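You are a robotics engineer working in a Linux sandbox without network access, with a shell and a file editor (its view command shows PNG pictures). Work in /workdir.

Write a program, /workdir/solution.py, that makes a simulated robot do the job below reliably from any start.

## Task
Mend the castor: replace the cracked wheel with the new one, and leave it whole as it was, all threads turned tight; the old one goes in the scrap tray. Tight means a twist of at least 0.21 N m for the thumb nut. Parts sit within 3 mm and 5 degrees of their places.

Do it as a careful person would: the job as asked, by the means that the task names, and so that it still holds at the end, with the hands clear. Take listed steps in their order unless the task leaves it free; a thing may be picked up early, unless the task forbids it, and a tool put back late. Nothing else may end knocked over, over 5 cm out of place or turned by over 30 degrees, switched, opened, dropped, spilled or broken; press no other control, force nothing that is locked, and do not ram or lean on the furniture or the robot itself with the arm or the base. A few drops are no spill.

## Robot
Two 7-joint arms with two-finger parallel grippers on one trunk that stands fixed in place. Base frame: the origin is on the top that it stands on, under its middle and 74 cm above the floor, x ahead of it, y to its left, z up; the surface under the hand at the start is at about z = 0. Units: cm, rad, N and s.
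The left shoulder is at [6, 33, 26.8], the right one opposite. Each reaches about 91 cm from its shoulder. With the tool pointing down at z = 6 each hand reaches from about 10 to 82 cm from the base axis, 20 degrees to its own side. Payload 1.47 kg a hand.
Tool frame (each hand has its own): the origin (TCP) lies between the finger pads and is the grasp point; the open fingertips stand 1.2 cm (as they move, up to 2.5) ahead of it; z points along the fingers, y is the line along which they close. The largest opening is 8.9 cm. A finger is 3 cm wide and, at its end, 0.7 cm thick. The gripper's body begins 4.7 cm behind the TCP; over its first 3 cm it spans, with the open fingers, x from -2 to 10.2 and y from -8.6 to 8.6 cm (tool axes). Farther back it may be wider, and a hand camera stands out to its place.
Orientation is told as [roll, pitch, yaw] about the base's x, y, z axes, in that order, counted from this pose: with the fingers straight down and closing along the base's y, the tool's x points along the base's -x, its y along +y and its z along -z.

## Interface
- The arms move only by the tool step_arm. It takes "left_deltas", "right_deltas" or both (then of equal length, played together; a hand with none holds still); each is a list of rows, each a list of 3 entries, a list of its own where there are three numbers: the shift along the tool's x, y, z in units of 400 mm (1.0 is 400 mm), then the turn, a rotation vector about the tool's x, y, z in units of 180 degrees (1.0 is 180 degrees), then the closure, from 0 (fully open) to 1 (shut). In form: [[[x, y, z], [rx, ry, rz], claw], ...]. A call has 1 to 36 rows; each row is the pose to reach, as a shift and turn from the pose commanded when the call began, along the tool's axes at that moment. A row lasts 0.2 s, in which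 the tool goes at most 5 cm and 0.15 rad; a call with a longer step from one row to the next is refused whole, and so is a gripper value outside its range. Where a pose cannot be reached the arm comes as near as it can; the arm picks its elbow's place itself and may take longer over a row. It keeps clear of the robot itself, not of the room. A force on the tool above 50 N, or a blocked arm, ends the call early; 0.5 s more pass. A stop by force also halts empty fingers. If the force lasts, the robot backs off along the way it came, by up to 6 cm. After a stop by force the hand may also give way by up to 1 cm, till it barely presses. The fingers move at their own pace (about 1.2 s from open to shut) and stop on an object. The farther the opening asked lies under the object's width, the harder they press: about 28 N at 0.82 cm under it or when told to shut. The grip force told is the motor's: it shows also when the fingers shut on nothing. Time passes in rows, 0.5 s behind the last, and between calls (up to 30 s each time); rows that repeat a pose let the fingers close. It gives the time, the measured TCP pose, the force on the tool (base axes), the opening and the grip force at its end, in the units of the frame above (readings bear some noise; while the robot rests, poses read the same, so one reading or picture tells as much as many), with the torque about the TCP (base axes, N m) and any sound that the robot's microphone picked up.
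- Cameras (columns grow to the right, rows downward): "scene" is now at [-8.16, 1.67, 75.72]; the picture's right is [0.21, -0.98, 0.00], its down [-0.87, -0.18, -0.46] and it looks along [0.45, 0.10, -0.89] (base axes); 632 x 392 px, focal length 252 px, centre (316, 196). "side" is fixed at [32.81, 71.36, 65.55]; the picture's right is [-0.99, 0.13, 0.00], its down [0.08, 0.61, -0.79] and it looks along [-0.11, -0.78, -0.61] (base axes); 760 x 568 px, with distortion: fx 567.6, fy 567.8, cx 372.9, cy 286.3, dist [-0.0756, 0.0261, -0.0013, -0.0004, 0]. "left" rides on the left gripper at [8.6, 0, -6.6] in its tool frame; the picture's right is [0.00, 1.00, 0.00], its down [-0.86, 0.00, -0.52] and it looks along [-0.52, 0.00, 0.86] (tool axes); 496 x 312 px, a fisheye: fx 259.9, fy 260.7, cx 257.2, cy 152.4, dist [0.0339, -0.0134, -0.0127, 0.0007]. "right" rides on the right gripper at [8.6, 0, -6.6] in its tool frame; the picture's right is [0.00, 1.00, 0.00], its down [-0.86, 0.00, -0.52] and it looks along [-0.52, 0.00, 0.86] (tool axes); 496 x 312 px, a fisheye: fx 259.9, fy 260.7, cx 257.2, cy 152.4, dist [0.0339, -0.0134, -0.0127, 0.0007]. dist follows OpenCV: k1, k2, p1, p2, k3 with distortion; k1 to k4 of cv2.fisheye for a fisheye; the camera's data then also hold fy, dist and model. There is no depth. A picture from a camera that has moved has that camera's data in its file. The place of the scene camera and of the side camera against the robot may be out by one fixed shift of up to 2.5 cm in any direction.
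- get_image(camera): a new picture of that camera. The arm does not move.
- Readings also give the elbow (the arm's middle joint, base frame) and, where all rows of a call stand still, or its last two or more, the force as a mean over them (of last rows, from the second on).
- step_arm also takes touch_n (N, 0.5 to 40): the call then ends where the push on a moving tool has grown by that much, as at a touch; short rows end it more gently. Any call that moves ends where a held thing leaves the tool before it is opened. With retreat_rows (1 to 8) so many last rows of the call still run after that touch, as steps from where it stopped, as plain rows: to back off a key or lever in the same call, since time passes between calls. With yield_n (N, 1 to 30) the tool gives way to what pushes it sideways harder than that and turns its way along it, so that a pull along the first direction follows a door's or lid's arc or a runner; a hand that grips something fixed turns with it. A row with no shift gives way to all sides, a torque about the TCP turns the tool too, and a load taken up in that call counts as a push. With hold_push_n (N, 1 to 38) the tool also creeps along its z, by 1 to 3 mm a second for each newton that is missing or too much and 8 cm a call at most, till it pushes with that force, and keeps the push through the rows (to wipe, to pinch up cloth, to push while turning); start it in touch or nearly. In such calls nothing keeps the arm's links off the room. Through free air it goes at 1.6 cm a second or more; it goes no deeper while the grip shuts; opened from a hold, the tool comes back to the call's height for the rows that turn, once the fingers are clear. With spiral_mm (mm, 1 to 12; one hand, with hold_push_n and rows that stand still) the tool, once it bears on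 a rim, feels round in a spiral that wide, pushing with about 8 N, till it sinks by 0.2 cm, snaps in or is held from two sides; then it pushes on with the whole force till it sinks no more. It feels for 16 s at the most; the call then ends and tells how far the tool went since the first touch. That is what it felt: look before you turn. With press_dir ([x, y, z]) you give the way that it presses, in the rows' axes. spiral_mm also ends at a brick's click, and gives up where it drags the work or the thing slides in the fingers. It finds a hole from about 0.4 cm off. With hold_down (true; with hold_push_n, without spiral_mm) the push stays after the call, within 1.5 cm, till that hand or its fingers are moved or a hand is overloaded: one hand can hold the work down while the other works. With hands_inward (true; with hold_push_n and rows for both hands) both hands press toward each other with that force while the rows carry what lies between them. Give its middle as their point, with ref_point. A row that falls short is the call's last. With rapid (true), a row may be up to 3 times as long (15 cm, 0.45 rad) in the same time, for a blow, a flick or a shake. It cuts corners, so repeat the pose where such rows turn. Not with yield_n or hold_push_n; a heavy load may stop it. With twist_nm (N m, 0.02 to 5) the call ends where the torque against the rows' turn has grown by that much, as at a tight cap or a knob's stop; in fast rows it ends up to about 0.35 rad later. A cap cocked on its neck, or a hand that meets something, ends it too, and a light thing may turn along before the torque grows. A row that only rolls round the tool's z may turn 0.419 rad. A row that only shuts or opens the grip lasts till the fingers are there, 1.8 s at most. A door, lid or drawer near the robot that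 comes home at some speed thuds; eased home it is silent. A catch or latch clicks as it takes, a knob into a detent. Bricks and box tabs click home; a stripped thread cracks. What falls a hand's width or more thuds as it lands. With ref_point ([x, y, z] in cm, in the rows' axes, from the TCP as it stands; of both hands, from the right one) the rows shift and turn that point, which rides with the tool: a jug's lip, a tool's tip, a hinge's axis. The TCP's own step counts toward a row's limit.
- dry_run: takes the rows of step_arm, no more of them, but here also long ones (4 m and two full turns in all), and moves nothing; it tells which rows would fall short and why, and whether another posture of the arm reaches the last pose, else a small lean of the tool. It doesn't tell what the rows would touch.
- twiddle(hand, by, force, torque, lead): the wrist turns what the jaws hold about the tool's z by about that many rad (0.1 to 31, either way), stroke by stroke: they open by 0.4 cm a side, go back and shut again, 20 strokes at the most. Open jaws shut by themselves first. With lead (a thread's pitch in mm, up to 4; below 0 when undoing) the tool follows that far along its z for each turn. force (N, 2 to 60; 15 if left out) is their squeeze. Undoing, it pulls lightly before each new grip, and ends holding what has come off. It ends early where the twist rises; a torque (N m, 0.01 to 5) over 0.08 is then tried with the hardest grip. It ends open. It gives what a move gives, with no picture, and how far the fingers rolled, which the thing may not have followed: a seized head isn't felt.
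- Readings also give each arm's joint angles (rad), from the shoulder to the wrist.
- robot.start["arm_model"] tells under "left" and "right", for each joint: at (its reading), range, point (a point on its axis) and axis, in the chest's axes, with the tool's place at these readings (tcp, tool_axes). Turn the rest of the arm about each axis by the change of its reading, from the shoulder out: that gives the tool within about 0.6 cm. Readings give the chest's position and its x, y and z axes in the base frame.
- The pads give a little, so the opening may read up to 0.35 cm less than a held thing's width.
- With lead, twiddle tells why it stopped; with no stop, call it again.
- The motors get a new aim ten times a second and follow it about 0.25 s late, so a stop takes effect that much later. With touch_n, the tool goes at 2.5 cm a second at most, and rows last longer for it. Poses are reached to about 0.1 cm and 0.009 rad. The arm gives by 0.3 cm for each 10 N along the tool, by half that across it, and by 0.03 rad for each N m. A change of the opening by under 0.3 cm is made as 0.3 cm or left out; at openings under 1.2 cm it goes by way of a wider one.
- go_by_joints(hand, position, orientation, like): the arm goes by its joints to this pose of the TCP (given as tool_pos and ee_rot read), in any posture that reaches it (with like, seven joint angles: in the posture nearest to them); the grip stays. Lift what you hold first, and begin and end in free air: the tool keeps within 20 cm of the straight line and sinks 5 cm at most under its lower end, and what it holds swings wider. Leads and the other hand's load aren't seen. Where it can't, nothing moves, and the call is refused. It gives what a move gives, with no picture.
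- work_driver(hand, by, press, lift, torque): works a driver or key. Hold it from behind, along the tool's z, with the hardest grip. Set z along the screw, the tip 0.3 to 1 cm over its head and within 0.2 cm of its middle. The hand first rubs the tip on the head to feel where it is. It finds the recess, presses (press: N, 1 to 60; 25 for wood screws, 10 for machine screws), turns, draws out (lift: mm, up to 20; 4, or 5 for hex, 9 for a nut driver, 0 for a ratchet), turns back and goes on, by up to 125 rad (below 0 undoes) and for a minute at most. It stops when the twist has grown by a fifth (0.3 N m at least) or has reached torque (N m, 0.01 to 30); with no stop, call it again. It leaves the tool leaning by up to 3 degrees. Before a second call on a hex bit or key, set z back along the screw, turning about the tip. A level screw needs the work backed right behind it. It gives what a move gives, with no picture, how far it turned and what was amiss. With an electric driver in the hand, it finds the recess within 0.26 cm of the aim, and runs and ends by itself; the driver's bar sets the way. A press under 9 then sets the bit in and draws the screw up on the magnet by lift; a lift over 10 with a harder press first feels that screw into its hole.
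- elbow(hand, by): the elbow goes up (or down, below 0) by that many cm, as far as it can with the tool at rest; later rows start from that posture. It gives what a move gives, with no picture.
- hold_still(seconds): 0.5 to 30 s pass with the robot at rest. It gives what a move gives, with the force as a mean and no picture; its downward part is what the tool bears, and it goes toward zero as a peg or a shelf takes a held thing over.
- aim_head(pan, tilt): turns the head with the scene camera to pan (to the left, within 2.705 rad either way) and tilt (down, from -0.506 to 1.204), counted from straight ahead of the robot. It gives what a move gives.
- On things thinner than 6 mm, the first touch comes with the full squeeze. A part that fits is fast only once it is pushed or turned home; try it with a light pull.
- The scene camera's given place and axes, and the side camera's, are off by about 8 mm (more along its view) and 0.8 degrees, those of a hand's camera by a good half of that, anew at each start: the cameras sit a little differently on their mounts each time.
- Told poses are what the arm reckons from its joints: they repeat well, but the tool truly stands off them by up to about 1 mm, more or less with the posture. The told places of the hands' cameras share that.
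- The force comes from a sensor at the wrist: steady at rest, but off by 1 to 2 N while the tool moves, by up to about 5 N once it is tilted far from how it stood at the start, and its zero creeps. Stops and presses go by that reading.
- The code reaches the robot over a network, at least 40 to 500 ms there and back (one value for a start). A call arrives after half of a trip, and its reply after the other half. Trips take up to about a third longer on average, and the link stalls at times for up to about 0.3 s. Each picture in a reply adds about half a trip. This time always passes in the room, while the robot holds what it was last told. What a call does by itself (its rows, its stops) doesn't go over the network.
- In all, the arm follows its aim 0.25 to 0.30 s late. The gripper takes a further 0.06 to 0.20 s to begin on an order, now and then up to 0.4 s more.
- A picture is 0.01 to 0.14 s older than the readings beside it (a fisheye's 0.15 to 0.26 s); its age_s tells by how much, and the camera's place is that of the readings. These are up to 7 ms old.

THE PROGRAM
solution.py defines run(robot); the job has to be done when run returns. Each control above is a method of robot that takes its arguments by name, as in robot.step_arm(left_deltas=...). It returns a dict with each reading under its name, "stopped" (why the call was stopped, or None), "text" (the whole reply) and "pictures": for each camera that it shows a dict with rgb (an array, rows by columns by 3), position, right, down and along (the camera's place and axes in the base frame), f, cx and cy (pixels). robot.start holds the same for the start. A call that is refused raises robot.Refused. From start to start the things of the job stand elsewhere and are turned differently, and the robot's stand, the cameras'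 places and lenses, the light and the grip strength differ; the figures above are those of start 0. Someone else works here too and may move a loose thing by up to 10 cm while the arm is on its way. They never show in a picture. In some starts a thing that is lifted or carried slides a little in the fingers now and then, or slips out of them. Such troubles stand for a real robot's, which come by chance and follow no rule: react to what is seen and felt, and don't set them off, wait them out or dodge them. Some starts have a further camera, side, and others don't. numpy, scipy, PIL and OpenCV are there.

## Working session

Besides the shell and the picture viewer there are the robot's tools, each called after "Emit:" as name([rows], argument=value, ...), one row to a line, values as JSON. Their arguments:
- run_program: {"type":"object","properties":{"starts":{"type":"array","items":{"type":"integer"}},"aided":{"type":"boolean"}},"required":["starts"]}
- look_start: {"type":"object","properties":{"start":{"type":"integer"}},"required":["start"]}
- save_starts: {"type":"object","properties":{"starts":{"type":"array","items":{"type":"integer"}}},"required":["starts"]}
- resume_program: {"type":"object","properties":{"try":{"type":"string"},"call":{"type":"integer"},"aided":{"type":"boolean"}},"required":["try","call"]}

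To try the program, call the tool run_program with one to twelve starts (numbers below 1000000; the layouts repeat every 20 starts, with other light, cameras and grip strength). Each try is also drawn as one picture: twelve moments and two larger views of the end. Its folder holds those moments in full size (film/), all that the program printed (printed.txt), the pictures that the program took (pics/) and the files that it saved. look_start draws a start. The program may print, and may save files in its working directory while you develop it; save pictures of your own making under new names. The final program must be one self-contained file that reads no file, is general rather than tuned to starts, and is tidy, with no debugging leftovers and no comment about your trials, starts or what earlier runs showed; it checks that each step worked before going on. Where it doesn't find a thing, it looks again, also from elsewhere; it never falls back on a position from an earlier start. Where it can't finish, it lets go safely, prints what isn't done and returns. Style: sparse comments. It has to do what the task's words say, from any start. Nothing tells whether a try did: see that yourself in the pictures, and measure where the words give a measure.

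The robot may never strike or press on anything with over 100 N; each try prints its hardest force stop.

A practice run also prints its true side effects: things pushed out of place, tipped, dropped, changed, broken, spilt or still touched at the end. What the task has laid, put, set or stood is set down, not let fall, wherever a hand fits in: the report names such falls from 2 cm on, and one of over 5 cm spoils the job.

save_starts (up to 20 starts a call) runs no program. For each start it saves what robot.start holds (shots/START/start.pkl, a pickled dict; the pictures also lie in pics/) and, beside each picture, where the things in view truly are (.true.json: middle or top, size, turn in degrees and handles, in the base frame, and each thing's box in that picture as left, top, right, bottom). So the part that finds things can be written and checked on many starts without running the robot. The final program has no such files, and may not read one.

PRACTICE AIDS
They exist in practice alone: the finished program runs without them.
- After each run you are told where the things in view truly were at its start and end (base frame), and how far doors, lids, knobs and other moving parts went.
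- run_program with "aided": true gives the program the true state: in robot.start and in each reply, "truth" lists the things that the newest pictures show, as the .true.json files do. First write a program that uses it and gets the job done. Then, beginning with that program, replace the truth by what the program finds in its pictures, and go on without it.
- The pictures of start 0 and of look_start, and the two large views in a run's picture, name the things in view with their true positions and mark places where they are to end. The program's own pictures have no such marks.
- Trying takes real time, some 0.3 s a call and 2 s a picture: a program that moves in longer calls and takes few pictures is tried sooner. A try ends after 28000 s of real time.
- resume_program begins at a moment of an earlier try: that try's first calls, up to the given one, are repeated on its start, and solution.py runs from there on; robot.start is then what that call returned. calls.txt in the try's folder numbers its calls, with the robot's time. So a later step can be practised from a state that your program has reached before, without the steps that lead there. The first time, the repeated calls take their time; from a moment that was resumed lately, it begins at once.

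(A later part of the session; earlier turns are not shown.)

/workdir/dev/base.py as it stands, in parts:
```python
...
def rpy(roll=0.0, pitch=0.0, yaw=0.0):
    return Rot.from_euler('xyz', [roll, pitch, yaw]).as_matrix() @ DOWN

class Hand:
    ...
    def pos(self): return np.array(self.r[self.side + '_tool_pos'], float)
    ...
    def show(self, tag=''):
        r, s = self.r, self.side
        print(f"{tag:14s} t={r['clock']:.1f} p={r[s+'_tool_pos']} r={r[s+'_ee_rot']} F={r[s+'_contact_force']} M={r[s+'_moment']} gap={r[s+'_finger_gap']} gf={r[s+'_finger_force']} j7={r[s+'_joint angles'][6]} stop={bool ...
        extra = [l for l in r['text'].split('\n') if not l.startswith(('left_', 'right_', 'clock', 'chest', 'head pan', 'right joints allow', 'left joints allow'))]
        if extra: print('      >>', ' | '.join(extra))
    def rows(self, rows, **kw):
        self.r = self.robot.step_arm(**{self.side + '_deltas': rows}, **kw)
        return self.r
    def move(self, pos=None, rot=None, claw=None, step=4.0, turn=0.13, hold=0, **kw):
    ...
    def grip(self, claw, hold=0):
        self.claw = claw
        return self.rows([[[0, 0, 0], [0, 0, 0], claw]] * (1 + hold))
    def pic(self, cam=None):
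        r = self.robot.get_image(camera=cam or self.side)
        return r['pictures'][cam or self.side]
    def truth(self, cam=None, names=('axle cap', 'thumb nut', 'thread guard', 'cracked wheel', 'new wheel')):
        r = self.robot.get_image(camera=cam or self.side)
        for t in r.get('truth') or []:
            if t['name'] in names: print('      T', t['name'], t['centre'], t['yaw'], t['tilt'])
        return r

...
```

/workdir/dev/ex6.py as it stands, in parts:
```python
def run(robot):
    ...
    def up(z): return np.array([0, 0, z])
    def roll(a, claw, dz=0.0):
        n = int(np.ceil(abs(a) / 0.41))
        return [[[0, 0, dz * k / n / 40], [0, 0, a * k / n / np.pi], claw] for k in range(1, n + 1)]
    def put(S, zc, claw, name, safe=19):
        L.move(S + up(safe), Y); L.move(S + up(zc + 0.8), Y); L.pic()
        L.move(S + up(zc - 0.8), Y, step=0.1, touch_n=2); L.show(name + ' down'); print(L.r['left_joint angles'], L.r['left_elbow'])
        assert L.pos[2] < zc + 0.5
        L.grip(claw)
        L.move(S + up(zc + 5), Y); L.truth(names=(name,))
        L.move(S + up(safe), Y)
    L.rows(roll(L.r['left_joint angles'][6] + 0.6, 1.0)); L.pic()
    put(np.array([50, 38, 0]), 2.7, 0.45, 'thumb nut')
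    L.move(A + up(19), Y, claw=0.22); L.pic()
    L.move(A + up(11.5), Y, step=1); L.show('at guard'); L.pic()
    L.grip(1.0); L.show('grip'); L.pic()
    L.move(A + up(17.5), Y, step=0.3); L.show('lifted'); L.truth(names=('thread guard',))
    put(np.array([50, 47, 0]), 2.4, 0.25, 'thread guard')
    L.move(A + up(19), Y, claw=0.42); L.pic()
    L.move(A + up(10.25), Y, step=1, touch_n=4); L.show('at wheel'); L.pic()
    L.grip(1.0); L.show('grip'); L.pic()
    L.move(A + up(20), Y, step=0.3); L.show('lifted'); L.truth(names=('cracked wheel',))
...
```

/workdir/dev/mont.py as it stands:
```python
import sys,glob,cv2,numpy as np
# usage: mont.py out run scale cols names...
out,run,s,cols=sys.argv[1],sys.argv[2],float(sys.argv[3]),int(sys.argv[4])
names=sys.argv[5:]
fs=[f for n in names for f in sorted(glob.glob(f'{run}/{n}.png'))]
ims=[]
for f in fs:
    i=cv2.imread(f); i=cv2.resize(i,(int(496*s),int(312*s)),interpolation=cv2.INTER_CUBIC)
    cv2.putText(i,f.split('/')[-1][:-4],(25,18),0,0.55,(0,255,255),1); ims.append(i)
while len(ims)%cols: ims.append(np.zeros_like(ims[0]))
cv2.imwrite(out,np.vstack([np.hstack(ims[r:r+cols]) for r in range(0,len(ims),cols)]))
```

View /tmp/a.png

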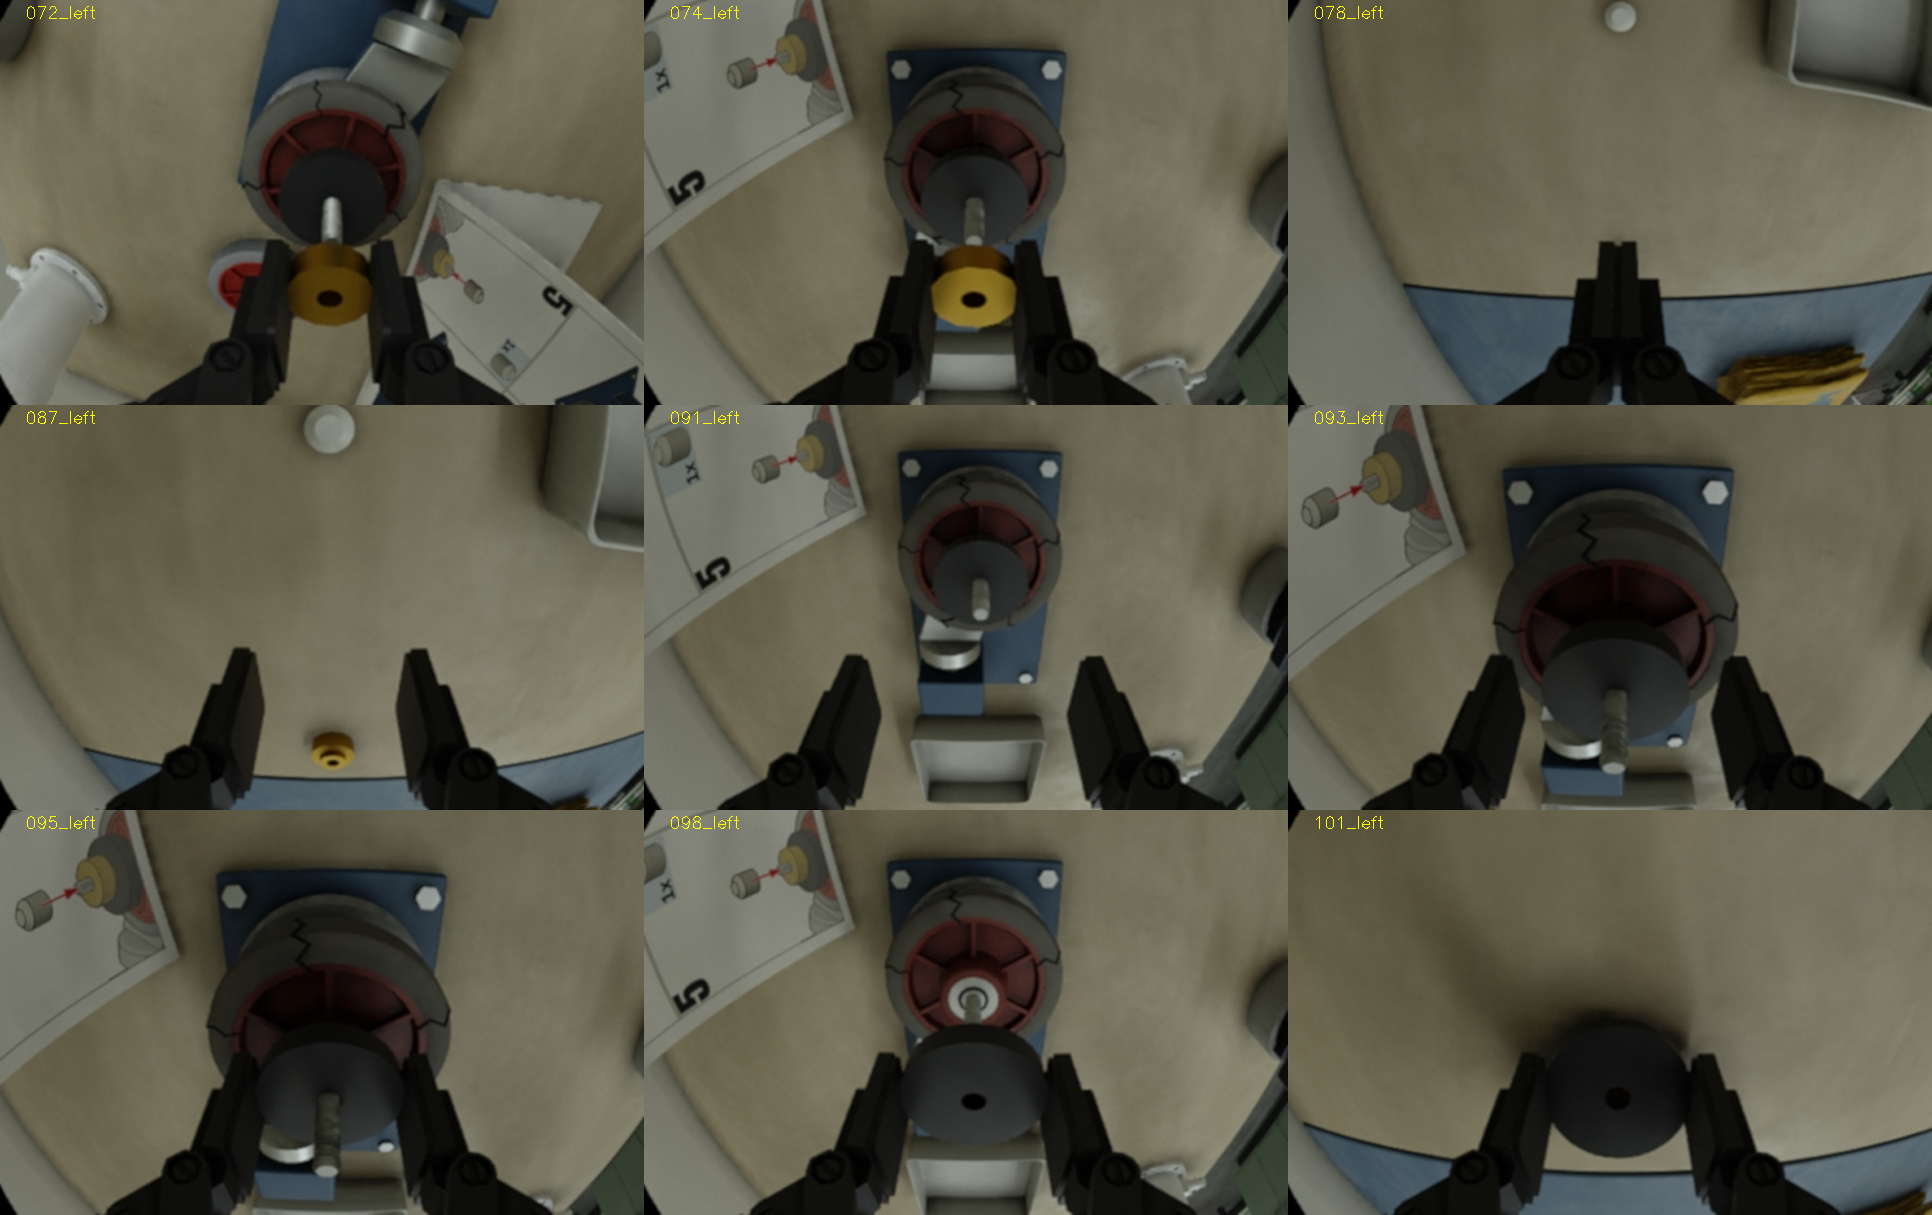

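View /tmp/b.png

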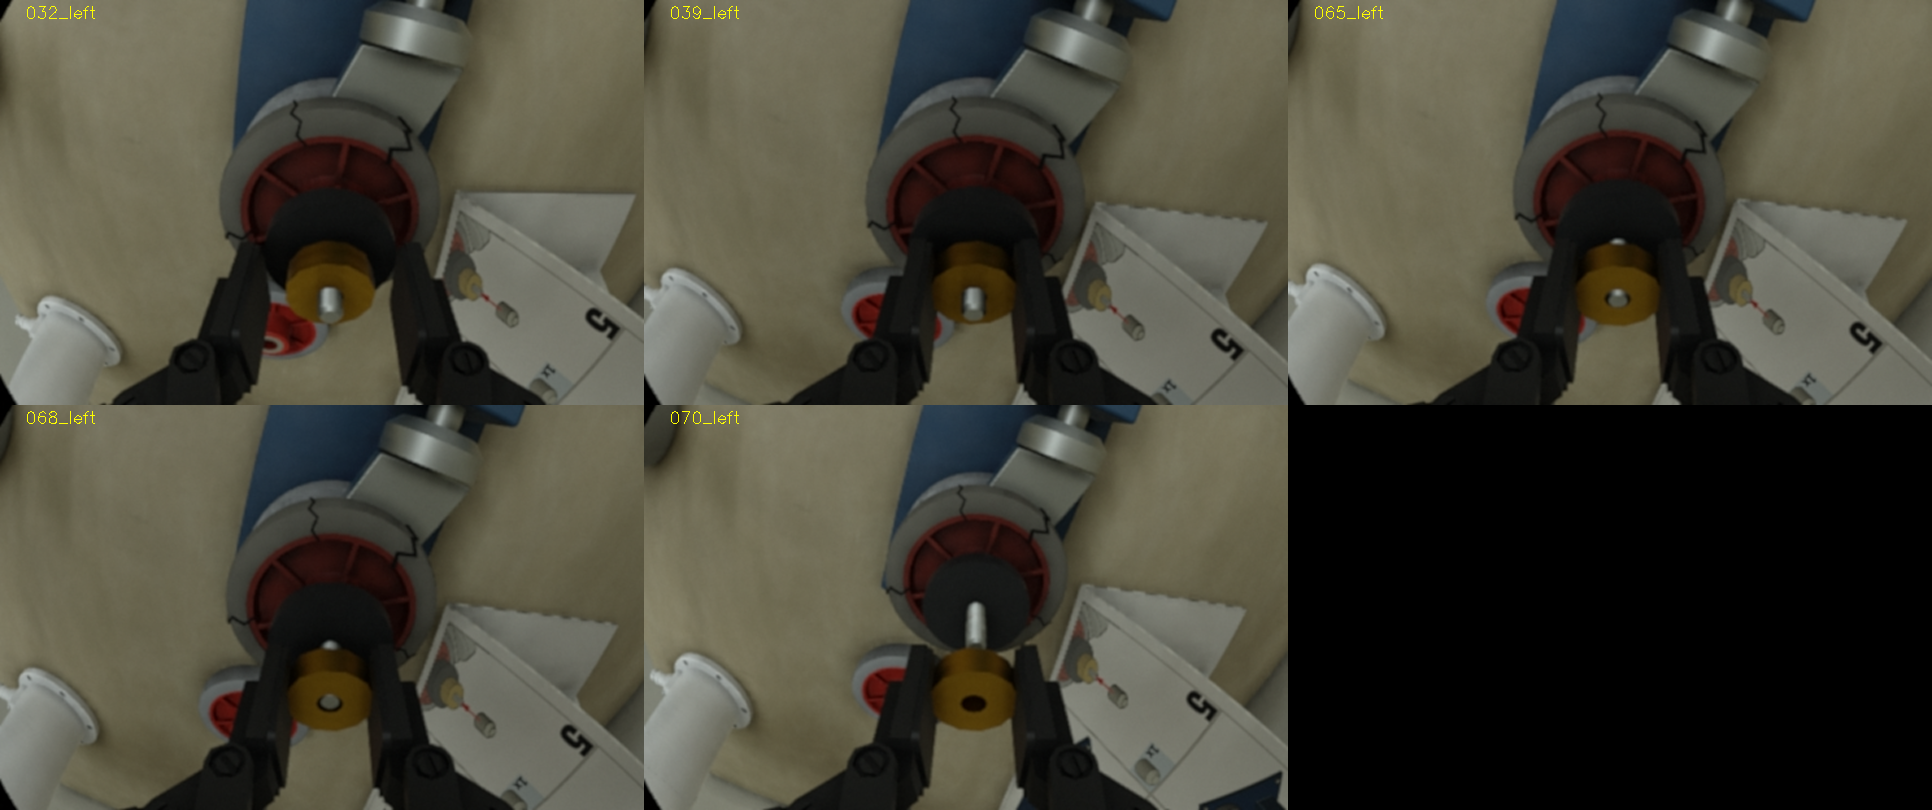

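Emit:
resume_program(try="007_start0", call=58, aided=true)

```text
start 0: the program ran to its end; ended at 175 s after 5 calls; force stops 0; side effects: castor nut is still touched; picture: runs/008_start0/film.png
truly, at the start (base frame, cm): new wheel middle [30.7, -20.9, 1.8], turned 149.0 degrees; thread guard middle [32.9, -4.9, 9.6], turned -90.0 degrees; thumb nut middle [32.9, -4.9, 10.9], turned -90.0 degrees; axle cap middle [32.9, -4.9, 12.8], turned -90.0 degrees; cracked wheel middle [32.9, -4.9, 7.2], turned -90.0 degrees; castor scrap top [32.9, 25.1, 0.4], turned -90.0 degrees; leaflet middle [55.0, -25.1, 13.3], turned -80.0 degrees; scrap tray middle [32.9, 25.1, 2.0], turned -90.0 degrees
truly, at the end (base frame, cm): new wheel middle [30.7, -20.9, 1.8], turned 149.0 degrees; thread guard middle [32.9, -4.9, 9.6], turned -90.0 degrees; thumb nut middle [49.9, 38.0, 1.5], turned -111.0 degrees; axle cap middle [50.0, 30.0, 0.9], turned -90.0 degrees; cracked wheel middle [32.9, -4.9, 7.2], turned -90.0 degrees; castor scrap top [32.9, 25.1, 0.4], turned -90.0 degrees; scrap tray middle [32.9, 25.1, 2.0], turned -90.0 degrees; folded yellow t-shirt middle [26.1, 75.6, 3.1], turned -89.0 degrees
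begin          t=165.7 p=[32.88, -4.88, 16.88] r=[-0.002, 0.002, 1.573] F=[0.2, 0.3, -0.5] M=[-0.05, 0.02, -0.01] gap=2.81 gf=27.7 j7=-0.597 stop=False
      >> taken
over           t=169.8 p=[50.08, 37.87, 19.16] r=[0.0, -0.003, 1.574] F=[0.0, 0.1, -0.1] M=[-0.01, -0.01, 0.0] gap=2.81 gf=28.0 j7=-1.663 stop=False
down           t=171.5 p=[49.92, 37.99, 3.45] r=[-0.004, 0.004, 1.564] F=[0.0, 0.3, -0.4] M=[-0.04, 0.0, 0.0] gap=2.81 gf=27.4 j7=-1.81 stop=False
      T thumb nut [49.9, 38.0, 1.5] -111.0 0
clock: 171.5
left_tool_pos: [49.92, 37.99, 3.45]
left_ee_rot: [-0.004, 0.004, 1.564]
left_contact_force: [0.0, 0.3, -0.4]
left_moment: [-0.04, 0.0, 0.0]
left_finger_gap: 2.81
left_finger_force: 27.4
left_joint angles: [0.187, 0.271, -0.291, 2.353, 0.161, 0.532, -1.81]
left_elbow: [18.81, 32.1, 53.71]
right_tool_pos: [22.75, -29.63, 63.35]
right_ee_rot: [0.0, 0.0, -0.538]
right_contact_force: [0.2, -0.4, 0.3]
right_moment: [0.07, 0.04, 0.0]
right_finger_gap: 8.87
right_finger_force: 0.1
right_joint angles: [0.201, -0.351, 0.0, 1.004, 0.0, 2.489, -2.403]
right_elbow: [0.88, -34.0, 56.1]
left joints allow a turn about the tool's z of: [1.396, -5.411]
chest position: [0.01, -0.02, 26.79]
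chest axes: [[1.0, 0.0, 0.0], [0.0, 1.0, 0.0], [0.0, 0.0, 1.0]]
head pan, tilt: [0.209, 1.091]
still          t=174.5 p=[49.93, 37.97, 3.46] r=[-0.004, 0.004, 1.564] F=[0.1, 0.3, -0.4] M=[-0.03, 0.02, -0.01] gap=2.81 gf=27.9 j7=-1.81 stop=False
      T thumb nut [49.9, 38.0, 1.5] -111.0 0
```

```bash
cd /workdir; tail -1 runs/008_start0/calls.txt; python3 - <<'EOF'
s=open('dev/ex6.py').read()
s=s.replace("    L.rows(roll(L.r['left_joint angles'][6] + 0.6, 1.0)); L.pic()\n    put(np.array([50, 38, 0]), 2.7, 0.45, 'thumb nut')\n",
"    put(np.array([50, 38, 0]), 2.7, 0.45, 'thumb nut', 4)\n    L.move(L.pos + up(15), Y)\n")
s=s.replace("L.move(S + up(safe), Y); L.move(S + up(zc + 0.8), Y); L.pic()","L.move(S + up(safe), Y, step=2); L.move(S + up(zc + 0.8), Y, step=2); L.pic(); assert L.gap > 1")
open('dev/ex8.py','w').write(s)
EOF
cat dev/base.py dev/ex8.py > solution.py
```

```text
63 174.7 s get_image
```

Emit:
resume_program(try="008_start0", call=63, aided=true)

```text
start 0: the program ran to its end; ended at 284 s after 68 calls; force stops 0; side effects: castor wheel is still touched; picture: runs/009_start0/film.png
truly, at the start (base frame, cm): new wheel middle [30.7, -20.9, 1.8], turned 149.0 degrees; thread guard middle [32.9, -4.9, 9.6], turned -90.0 degrees; thumb nut middle [32.9, -4.9, 10.9], turned -90.0 degrees; axle cap middle [32.9, -4.9, 12.8], turned -90.0 degrees; cracked wheel middle [32.9, -4.9, 7.2], turned -90.0 degrees; castor scrap top [32.9, 25.1, 0.4], turned -90.0 degrees; leaflet middle [55.0, -25.1, 13.3], turned -80.0 degrees; scrap tray middle [32.9, 25.1, 2.0], turned -90.0 degrees
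truly, at the end (base frame, cm): new wheel middle [32.9, -4.9, 7.2], turned 150.0 degrees; thread guard middle [50.0, 46.7, 0.5], turned -89.0 degrees; thumb nut middle [50.0, 38.1, 0.8], turned -111.0 degrees; axle cap middle [50.0, 30.0, 0.9], turned -90.0 degrees; cracked wheel middle [33.0, 24.9, 2.2], turned -90.0 degrees; castor scrap top [32.9, 25.1, 0.4], turned -90.0 degrees; leaflet middle [55.0, -25.1, 13.3], turned -80.0 degrees; scrap tray middle [32.9, 25.1, 2.0], turned -90.0 degrees
32 stop=True
      >> stopped in row 11 (left hand): the force on the tool changed by as much as was asked; the commanded pose now lies on the row's line, as far along as the tool got
[0.426, -0.264, -0.162, 2.909, -0.082, 0.492, -1.232] [3.9, 34.9, 56.4]
      T cracked wheel [33.0, 24.9, 2.2] -90.0 0
at new         t=260.0 p=[30.67, -20.88, 4.78] r=[0.0, -0.006, 1.57] F=[0.3, 0.2, 0.2] M=[-0.02, 0.04, 0.0] gap=5.16 gf=0.1 j7=-0.267 stop=False
grip           t=261.9 p=[30.7, -20.88, 4.83] r=[-0.002, -0.006, 1.572] F=[0.1, 0.3, 0.5] M=[0.02, -0.03, 0.0] gap=3.28 gf=28.3 j7=-0.267 stop=False
lifted         t=263.8 p=[30.69, -20.77, 19.94] r=[0.0, 0.002, 1.573] F=[0.3, 0.2, -1.5] M=[-0.04, 0.03, 0.01] gap=3.28 gf=27.8 j7=-0.321 stop=False
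      T new wheel [30.7, -20.8, 17.0] 149.0 0
over axle      t=267.0 p=[32.9, -4.94, 18.19] r=[0.0, 0.0, 1.564] F=[0.2, 0.3, -1.4] M=[-0.04, 0.04, 0.0] gap=3.28 gf=27.8 j7=-0.613 stop=False
      T new wheel [32.9, -4.9, 15.2] 149.0 0
insert 17      t=269.3 p=[32.92, -4.88, 17.0] r=[0.0, 0.0, 1.573] F=[0.3, 0.1, -1.3] M=[-0.01, 0.04, 0.0] gap=3.28 gf=28.0 j7=-0.6 stop=False
insert 16      t=271.3 p=[32.87, -4.93, 15.95] r=[0.0, 0.0, 1.573] F=[0.3, 0.3, -1.4] M=[-0.06, 0.05, 0.01] gap=3.28 gf=27.6 j7=-0.593 stop=False
insert 15      t=273.1 p=[32.86, -4.9, 15.0] r=[0.0, 0.0, 1.573] F=[0.2, 0.2, -1.4] M=[-0.02, 0.04, 0.0] gap=3.28 gf=27.8 j7=-0.588 stop=False
insert 14      t=275.1 p=[32.95, -4.83, 14.06] r=[0.0, 0.0, 1.564] F=[0.4, 0.3, -1.4] M=[-0.04, 0.05, 0.01] gap=3.28 gf=28.2 j7=-0.595 stop=False
insert 13      t=277.0 p=[32.9, -4.9, 12.99] r=[0.0, 0.0, 1.573] F=[0.4, 0.3, -1.4] M=[-0.04, 0.05, 0.01] gap=3.28 gf=28.0 j7=-0.576 stop=False
insert 12      t=278.8 p=[32.89, -4.87, 11.97] r=[0.0, 0.0, 1.573] F=[0.3, 0.2, -1.3] M=[-0.03, 0.04, 0.01] gap=3.28 gf=27.7 j7=-0.569 stop=False
insert 11      t=280.6 p=[32.86, -4.91, 11.08] r=[0.0, 0.0, 1.573] F=[0.4, 0.3, -1.3] M=[-0.03, 0.05, -0.01] gap=3.28 gf=27.7 j7=-0.56 stop=False
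insert 10.4    t=282.1 p=[32.93, -4.97, 10.39] r=[0.0, 0.0, 1.564] F=[0.5, 0.3, -1.1] M=[-0.01, 0.06, 0.01] gap=3.28 gf=28.1 j7=-0.564 stop=False
insert 9.9     t=283.7 p=[32.91, -4.96, 10.22] r=[0.0, 0.0, 1.573] F=[0.4, 0.2, -1.4] M=[-0.02, 0.05, 0.01] gap=3.28 gf=28.0 j7=-0.553 stop=True
      >> stopped in row 3 (left hand): the force on the tool changed by as much as was asked; the commanded pose now lies on the row's line, as far along as the tool got
      T new wheel [32.9, -5.0, 7.2] 150.0 0
```

```bash
cd /workdir; cat runs/009_start0/printed.txt | cut -c1-170; ls runs/009_start0/pics/*left.png | wc -l
```

```text
thumb nut down t=180.8 p=[49.99, 37.99, 2.75] r=[-0.002, -0.003, 1.572] F=[0.3, 0.4, 0.5] M=[-0.05, 0.03, -0.01] gap=2.81 gf=27.9 j7=-1.796 stop=True
      >> stopped in row 11 (left hand): the force on the tool changed by as much as was asked; the commanded pose now lies on the row's line, as far along as the tool got
[0.187, 0.293, -0.286, 2.349, 0.159, 0.515, -1.796] [19.31, 32.0, 53.39]
      T thumb nut [50.0, 38.1, 0.8] -111.0 0
at guard       t=193.4 p=[32.98, -4.78, 11.47] r=[0.002, -0.004, 1.564] F=[0.2, 0.3, 0.2] M=[-0.03, 0.02, -0.01] gap=6.87 gf=0.0 j7=-0.578 stop=False
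grip           t=195.9 p=[32.96, -4.78, 11.51] r=[0.002, -0.004, 1.564] F=[0.2, 0.2, 0.4] M=[-0.03, 0.03, 0.0] gap=4.99 gf=27.0 j7=-0.578 stop=False
lifted         t=201.8 p=[32.82, -4.99, 17.49] r=[-0.002, -0.002, 1.573] F=[0.2, 0.3, -0.1] M=[-0.04, 0.03, 0.0] gap=4.99 gf=27.2 j7=-0.597 stop=False
      T thread guard [32.8, -5.1, 15.5] -90.0 0
thread guard down t=213.8 p=[49.99, 46.85, 2.47] r=[0.002, 0.0, 1.574] F=[0.2, 0.6, 0.4] M=[-0.06, 0.03, -0.01] gap=4.99 gf=27.4 j7=-2.051 stop=True
      >> stopped in row 9 (left hand): the force on the tool changed by as much as was asked; the commanded pose now lies on the row's line, as far along as the tool got
[0.08, 0.36, -0.374, 2.272, 0.246, 0.548, -2.051] [21.0, 33.68, 52.51]
      T thread guard [50.0, 46.7, 0.5] -89.0 0
at wheel       t=226.3 p=[32.89, -4.82, 10.28] r=[0.0, 0.004, 1.569] F=[0.2, 0.3, 0.2] M=[-0.04, 0.02, 0.0] gap=5.19 gf=0.0 j7=-0.564 stop=False
grip           t=228.2 p=[32.89, -4.82, 10.3] r=[0.0, 0.004, 1.569] F=[0.0, 0.5, 0.3] M=[-0.07, 0.05, 0.01] gap=3.39 gf=28.1 j7=-0.565 stop=False
lifted         t=235.9 p=[32.89, -4.92, 19.99] r=[0.0, 0.004, 1.569] F=[0.4, 0.3, -1.4] M=[-0.04, 0.06, 0.0] gap=3.39 gf=27.7 j7=-0.616 stop=False
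      T cracked wheel [32.9, -5.0, 16.9] -90.0 0
cracked wheel down t=245.7 p=[33.01, 25.02, 5.28] r=[0.0, 0.003, 1.568] F=[0.7, 0.2, 0.3] M=[-0.03, 0.09, 0.0] gap=3.39 gf=28.5 j7=-1.232 stop=True
      >> stopped in row 11 (left hand): the force on the tool changed by as much as was asked; the commanded pose now lies on the row's line, as far along as the tool got
[0.426, -0.264, -0.162, 2.909, -0.082, 0.492, -1.232] [3.9, 34.9, 56.4]
      T cracked wheel [33.0, 24.9, 2.2] -90.0 0
at new         t=260.0 p=[30.67, -20.88, 4.78] r=[0.0, -0.006, 1.57] F=[0.3, 0.2, 0.2] M=[-0.02, 0.04, 0.0] gap=5.16 gf=0.1 j7=-0.267 stop=False
grip           t=261.9 p=[30.7, -20.88, 4.83] r=[-0.002, -0.006, 1.572] F=[0.1, 0.3, 0.5] M=[0.02, -0.03, 0.0] gap=3.28 gf=28.3 j7=-0.267 stop=False
lifted         t=263.8 p=[30.69, -20.77, 19.94] r=[0.0, 0.002, 1.573] F=[0.3, 0.2, -1.5] M=[-0.04, 0.03, 0.01] gap=3.28 gf=27.8 j7=-0.321 stop=False
      T new wheel [30.7, -20.8, 17.0] 149.0 0
over axle      t=267.0 p=[32.9, -4.94, 18.19] r=[0.0, 0.0, 1.564] F=[0.2, 0.3, -1.4] M=[-0.04, 0.04, 0.0] gap=3.28 gf=27.8 j7=-0.613 stop=False
      T new wheel [32.9, -4.9, 15.2] 149.0 0
insert 17      t=269.3 p=[32.92, -4.88, 17.0] r=[0.0, 0.0, 1.573] F=[0.3, 0.1, -1.3] M=[-0.01, 0.04, 0.0] gap=3.28 gf=28.0 j7=-0.6 stop=False
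insert 16      t=271.3 p=[32.87, -4.93, 15.95] r=[0.0, 0.0, 1.573] F=[0.3, 0.3, -1.4] M=[-0.06, 0.05, 0.01] gap=3.28 gf=27.6 j7=-0.593 stop=False
insert 15      t=273.1 p=[32.86, -4.9, 15.0] r=[0.0, 0.0, 1.573] F=[0.2, 0.2, -1.4] M=[-0.02, 0.04, 0.0] gap=3.28 gf=27.8 j7=-0.588 stop=False
insert 14      t=275.1 p=[32.95, -4.83, 14.06] r=[0.0, 0.0, 1.564] F=[0.4, 0.3, -1.4] M=[-0.04, 0.05, 0.01] gap=3.28 gf=28.2 j7=-0.595 stop=False
insert 13      t=277.0 p=[32.9, -4.9, 12.99] r=[0.0, 0.0, 1.573] F=[0.4, 0.3, -1.4] M=[-0.04, 0.05, 0.01] gap=3.28 gf=28.0 j7=-0.576 stop=False
insert 12      t=278.8 p=[32.89, -4.87, 11.97] r=[0.0, 0.0, 1.573] F=[0.3, 0.2, -1.3] M=[-0.03, 0.04, 0.01] gap=3.28 gf=27.7 j7=-0.569 stop=False
insert 11      t=280.6 p=[32.86, -4.91, 11.08] r=[0.0, 0.0, 1.573] F=[0.4, 0.3, -1.3] M=[-0.03, 0.05, -0.01] gap=3.28 gf=27.7 j7=-0.56 stop=False
insert 10.4    t=282.1 p=[32.93, -4.97, 10.39] r=[0.0, 0.0, 1.564] F=[0.5, 0.3, -1.1] M=[-0.01, 0.06, 0.01] gap=3.28 gf=28.1 j7=-0.564 stop=False
insert 9.9     t=283.7 p=[32.91, -4.96, 10.22] r=[0.0, 0.0, 1.573] F=[0.4, 0.2, -1.4] M=[-0.02, 0.05, 0.01] gap=3.28 gf=28.0 j7=-0.553 stop=True
      >> stopped in row 3 (left hand): the force on the tool changed by as much as was asked; the commanded pose now lies on the row's line, as far along as the tool got
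      T new wheel [32.9, -5.0, 7.2] 150.0 0
24
```

```bash
cd /workdir; tail -1 runs/009_start0/calls.txt; python3 dev/mont.py /tmp/a.png runs/009_start0/pics 1.0 4 '*_left'; cat > dev/ex9.py <<'EOF'

def run(robot):
    L = Hand(robot, 'left', robot.start)
    A = np.array([32.9, -4.9, 0]); Y = rpy(0, 0, np.pi / 2)
    def up(z): return np.array([0, 0, z])
    def j7(): return L.r['left_joint angles'][6]
    def roll(a, claw, dz=0.0, per=0.41):
        n = int(np.ceil(abs(a) / per))
        return [[[0, 0, dz * k / n / 40], [0, 0, a * k / n / np.pi], claw] for k in range(1, n + 1)]
    def fetch(S, z, claw, name, over):
        L.move(L.pos * [1, 1, 0] + up(18), Y, claw=claw, step=2)
        L.move(S + up(18), Y); L.pic(); L.move(S + up(7), Y); L.pic()
        L.move(S + up(z), Y, step=1); L.move(S + up(z), Y)
        L.grip(1.0); L.show('grip ' + name); L.pic()
        L.move(S + up(18), Y, step=2); L.move(A + up(18), Y, step=2); L.move(A + up(over), Y); L.move(A + up(over), Y)
        L.show('over'); L.truth(names=(name,)); assert L.gap > 1
    L.grip(0.42)
    fetch(np.array([50, 46.7, 0]), 2.45, 0.22, 'thread guard', 16)
    L.move(A + up(11), Y, step=0.15, touch_n=3); L.show('guard in'); L.truth(names=('thread guard',))
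    L.grip(0.22)
    fetch(np.array([50, 38.1, 0]), 2.75, 0.45, 'thumb nut', 16.3)
    L.move(A + up(12.5), Y, step=0.1, touch_n=3); L.show('nut in'); L.truth(names=('thumb nut',))
    L.rows(roll(j7() - 2.85, 1.0)); L.show('backturn'); L.truth(names=('thumb nut',))
    for s in range(10):
        L.claw = 1.0
        L.rows([[[0, 0, 0], [0, 0, 0], 1.0]] + roll(5.7, 1.0, 0.113, 0.2), twist_nm=0.15); L.show(f'stroke {s}')
        L.truth(names=('thumb nut',))
        if L.r['stopped']: break
        L.rows([[[0, 0, 0], [0, 0, 0], 0.52]] + roll(j7() - 2.85, 0.52)); L.claw = 0.52
        L.move([A[0], A[1], L.pos[2]], rpy(0, 0, L.r['left_ee_rot'][2]))
    L.grip(1.0, 2); L.show('rest')
EOF
cat dev/base.py dev/ex9.py > solution.py
```

```text
131 283.9 s get_image
```

Emit:
resume_program(try="009_start0", call=131, aided=true)

```text
start 0: the program ran to its end; ended at 435 s after 63 calls; force stops 0; side effects: castor nut is still touched; picture: runs/010_start0/film.png
truly, at the start (base frame, cm): new wheel middle [30.7, -20.9, 1.8], turned 149.0 degrees; thread guard middle [32.9, -4.9, 9.6], turned -90.0 degrees; thumb nut middle [32.9, -4.9, 10.9], turned -90.0 degrees; axle cap middle [32.9, -4.9, 12.8], turned -90.0 degrees; cracked wheel middle [32.9, -4.9, 7.2], turned -90.0 degrees; castor scrap top [32.9, 25.1, 0.4], turned -90.0 degrees; leaflet middle [55.0, -25.1, 13.3], turned -80.0 degrees; scrap tray middle [32.9, 25.1, 2.0], turned -90.0 degrees
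truly, at the end (base frame, cm): new wheel middle [32.9, -4.9, 7.2], turned 154.0 degrees; thread guard middle [33.0, -4.9, 9.6], turned -89.0 degrees; thumb nut middle [32.9, -4.9, 10.9], turned -112.0 degrees; cracked wheel middle [33.0, 24.9, 2.2], turned -90.0 degrees; castor scrap top [32.9, 25.1, 0.4], turned -90.0 degrees; leaflet middle [55.0, -25.1, 13.3], turned -80.0 degrees; scrap tray middle [32.9, 25.1, 2.0], turned -90.0 degrees
r=[0.004, 0.002, 1.571] F=[0.4, 0.4, 0.2] M=[-0.04, 0.03, 0.01] gap=2.75 gf=27.5 j7=-1.77 stop=False
over           t=340.9 p=[32.85, -4.88, 16.22] r=[0.003, -0.001, 1.569] F=[0.2, 0.5, -0.6] M=[-0.06, 0.02, 0.01] gap=2.75 gf=28.1 j7=-0.595 stop=False
      T thumb nut [32.8, -4.9, 14.3] -112.0 0
nut in         t=347.9 p=[32.91, -4.89, 13.53] r=[0.003, -0.001, 1.569] F=[-1.1, 1.7, 0.5] M=[-0.07, 0.08, 0.01] gap=2.75 gf=27.8 j7=-0.578 stop=True
      >> stopped in row 30 (left hand): the force on the tool changed by as much as was asked; the commanded pose now lies on the row's line, as far along as the tool got
      T thumb nut [32.9, -4.9, 11.6] -112.0 0
backturn       t=350.8 p=[32.91, -4.93, 13.49] r=[0.0, 0.002, -1.285] F=[-0.5, 0.6, -0.1] M=[-0.02, 0.04, -0.24] gap=2.96 gf=27.7 j7=2.834 stop=False
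      T thumb nut [32.9, -4.9, 11.6] -110.0 0
stroke 0       t=357.9 p=[32.92, -4.92, 13.38] r=[-0.002, -0.002, -0.698] F=[0.5, -0.1, -2.9] M=[-0.05, 0.03, 0.04] gap=2.96 gf=27.8 j7=-2.817 stop=False
      T thumb nut [32.9, -4.9, 11.5] -76.0 0
stroke 1       t=370.7 p=[32.86, -4.87, 13.3] r=[-0.002, -0.003, -0.733] F=[0.6, 0.4, 0.3] M=[-0.07, 0.05, 0.02] gap=2.99 gf=28.4 j7=-2.848 stop=False
      T thumb nut [32.9, -4.9, 11.4] -43.0 0
stroke 2       t=383.6 p=[32.9, -4.93, 13.16] r=[-0.002, 0.0, -0.74] F=[0.3, 0.3, 0.4] M=[-0.04, 0.04, 0.01] gap=2.93 gf=27.8 j7=-2.864 stop=False
      T thumb nut [32.9, -4.9, 11.3] -10.0 0
stroke 3       t=396.4 p=[32.91, -4.94, 13.08] r=[0.0, 0.004, -0.726] F=[-2.4, 0.2, 0.6] M=[-0.09, 0.02, 0.04] gap=2.81 gf=28.0 j7=-2.834 stop=False
      T thumb nut [32.9, -4.9, 11.2] 24.0 0
stroke 4       t=409.3 p=[32.93, -4.94, 13.0] r=[0.002, -0.003, -0.742] F=[1.8, -2.0, 0.1] M=[-0.02, 0.02, 0.03] gap=2.93 gf=27.9 j7=-2.841 stop=False
      T thumb nut [32.9, -4.9, 11.0] 58.0 0
stroke 5       t=422.1 p=[32.84, -4.85, 12.85] r=[0.003, -0.002, -0.745] F=[0.1, 0.4, 0.3] M=[-0.04, 0.03, -0.01] gap=2.99 gf=27.8 j7=-2.854 stop=False
      T thumb nut [32.9, -4.9, 10.9] 92.0 0
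stroke 6       t=432.7 p=[32.91, -4.94, 12.75] r=[-0.002, -0.002, 1.51] F=[0.8, -0.4, 0.0] M=[-0.06, 0.05, 0.06] gap=2.84 gf=27.7 j7=-0.618 stop=True
      >> stopped in row 21 (left hand): the torque grew by the amount asked; the commanded pose is now the measured one
      T thumb nut [32.9, -4.9, 10.9] -112.0 0
rest           t=434.4 p=[32.91, -4.94, 12.75] r=[-0.002, -0.002, 1.512] F=[0.4, -0.6, 0.1] M=[-0.04, 0.12, 0.09] gap=2.84 gf=27.6 j7=-0.616 stop=False
```

```bash
cd /workdir; cat runs/010_start0/printed.txt | cut -c1-170; tail -1 runs/010_start0/calls.txt
```

```text
grip thread guard t=299.1 p=[49.96, 46.76, 2.46] r=[0.0, 0.0, 1.571] F=[0.5, 0.4, 0.3] M=[-0.05, 0.08, 0.01] gap=4.99 gf=26.9 j7=-2.019 stop=False
over           t=310.3 p=[32.87, -4.87, 16.02] r=[0.0, 0.0, 1.571] F=[0.4, 0.3, -0.1] M=[-0.04, 0.07, 0.02] gap=4.99 gf=27.1 j7=-0.595 stop=False
      T thread guard [32.9, -4.9, 14.1] -89.0 0
guard in       t=317.9 p=[32.95, -4.92, 11.54] r=[0.0, 0.0, 1.571] F=[0.6, 0.3, 0.3] M=[-0.05, 0.07, 0.01] gap=4.99 gf=27.4 j7=-0.565 stop=True
      >> stopped in row 33 (left hand): the force on the tool changed by as much as was asked; the commanded pose now lies on the row's line, as far along as the tool got
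      T thread guard [33.0, -4.9, 9.6] -89.0 0
grip thumb nut t=330.7 p=[49.96, 38.06, 2.71] r=[0.004, 0.002, 1.571] F=[0.4, 0.4, 0.2] M=[-0.04, 0.03, 0.01] gap=2.75 gf=27.5 j7=-1.77 stop=False
over           t=340.9 p=[32.85, -4.88, 16.22] r=[0.003, -0.001, 1.569] F=[0.2, 0.5, -0.6] M=[-0.06, 0.02, 0.01] gap=2.75 gf=28.1 j7=-0.595 stop=False
      T thumb nut [32.8, -4.9, 14.3] -112.0 0
nut in         t=347.9 p=[32.91, -4.89, 13.53] r=[0.003, -0.001, 1.569] F=[-1.1, 1.7, 0.5] M=[-0.07, 0.08, 0.01] gap=2.75 gf=27.8 j7=-0.578 stop=True
      >> stopped in row 30 (left hand): the force on the tool changed by as much as was asked; the commanded pose now lies on the row's line, as far along as the tool got
      T thumb nut [32.9, -4.9, 11.6] -112.0 0
backturn       t=350.8 p=[32.91, -4.93, 13.49] r=[0.0, 0.002, -1.285] F=[-0.5, 0.6, -0.1] M=[-0.02, 0.04, -0.24] gap=2.96 gf=27.7 j7=2.834 stop=False
      T thumb nut [32.9, -4.9, 11.6] -110.0 0
stroke 0       t=357.9 p=[32.92, -4.92, 13.38] r=[-0.002, -0.002, -0.698] F=[0.5, -0.1, -2.9] M=[-0.05, 0.03, 0.04] gap=2.96 gf=27.8 j7=-2.817 stop=False
      T thumb nut [32.9, -4.9, 11.5] -76.0 0
stroke 1       t=370.7 p=[32.86, -4.87, 13.3] r=[-0.002, -0.003, -0.733] F=[0.6, 0.4, 0.3] M=[-0.07, 0.05, 0.02] gap=2.99 gf=28.4 j7=-2.848 stop=False
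      T thumb nut [32.9, -4.9, 11.4] -43.0 0
stroke 2       t=383.6 p=[32.9, -4.93, 13.16] r=[-0.002, 0.0, -0.74] F=[0.3, 0.3, 0.4] M=[-0.04, 0.04, 0.01] gap=2.93 gf=27.8 j7=-2.864 stop=False
      T thumb nut [32.9, -4.9, 11.3] -10.0 0
stroke 3       t=396.4 p=[32.91, -4.94, 13.08] r=[0.0, 0.004, -0.726] F=[-2.4, 0.2, 0.6] M=[-0.09, 0.02, 0.04] gap=2.81 gf=28.0 j7=-2.834 stop=False
      T thumb nut [32.9, -4.9, 11.2] 24.0 0
stroke 4       t=409.3 p=[32.93, -4.94, 13.0] r=[0.002, -0.003, -0.742] F=[1.8, -2.0, 0.1] M=[-0.02, 0.02, 0.03] gap=2.93 gf=27.9 j7=-2.841 stop=False
      T thumb nut [32.9, -4.9, 11.0] 58.0 0
stroke 5       t=422.1 p=[32.84, -4.85, 12.85] r=[0.003, -0.002, -0.745] F=[0.1, 0.4, 0.3] M=[-0.04, 0.03, -0.01] gap=2.99 gf=27.8 j7=-2.854 stop=False
      T thumb nut [32.9, -4.9, 10.9] 92.0 0
stroke 6       t=432.7 p=[32.91, -4.94, 12.75] r=[-0.002, -0.002, 1.51] F=[0.8, -0.4, 0.0] M=[-0.06, 0.05, 0.06] gap=2.84 gf=27.7 j7=-0.618 stop=True
      >> stopped in row 21 (left hand): the torque grew by the amount asked; the commanded pose is now the measured one
      T thumb nut [32.9, -4.9, 10.9] -112.0 0
rest           t=434.4 p=[32.91, -4.94, 12.75] r=[-0.002, -0.002, 1.512] F=[0.4, -0.6, 0.1] M=[-0.04, 0.12, 0.09] gap=2.84 gf=27.6 j7=-0.616 stop=False
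194 434.4 s step_arm
```

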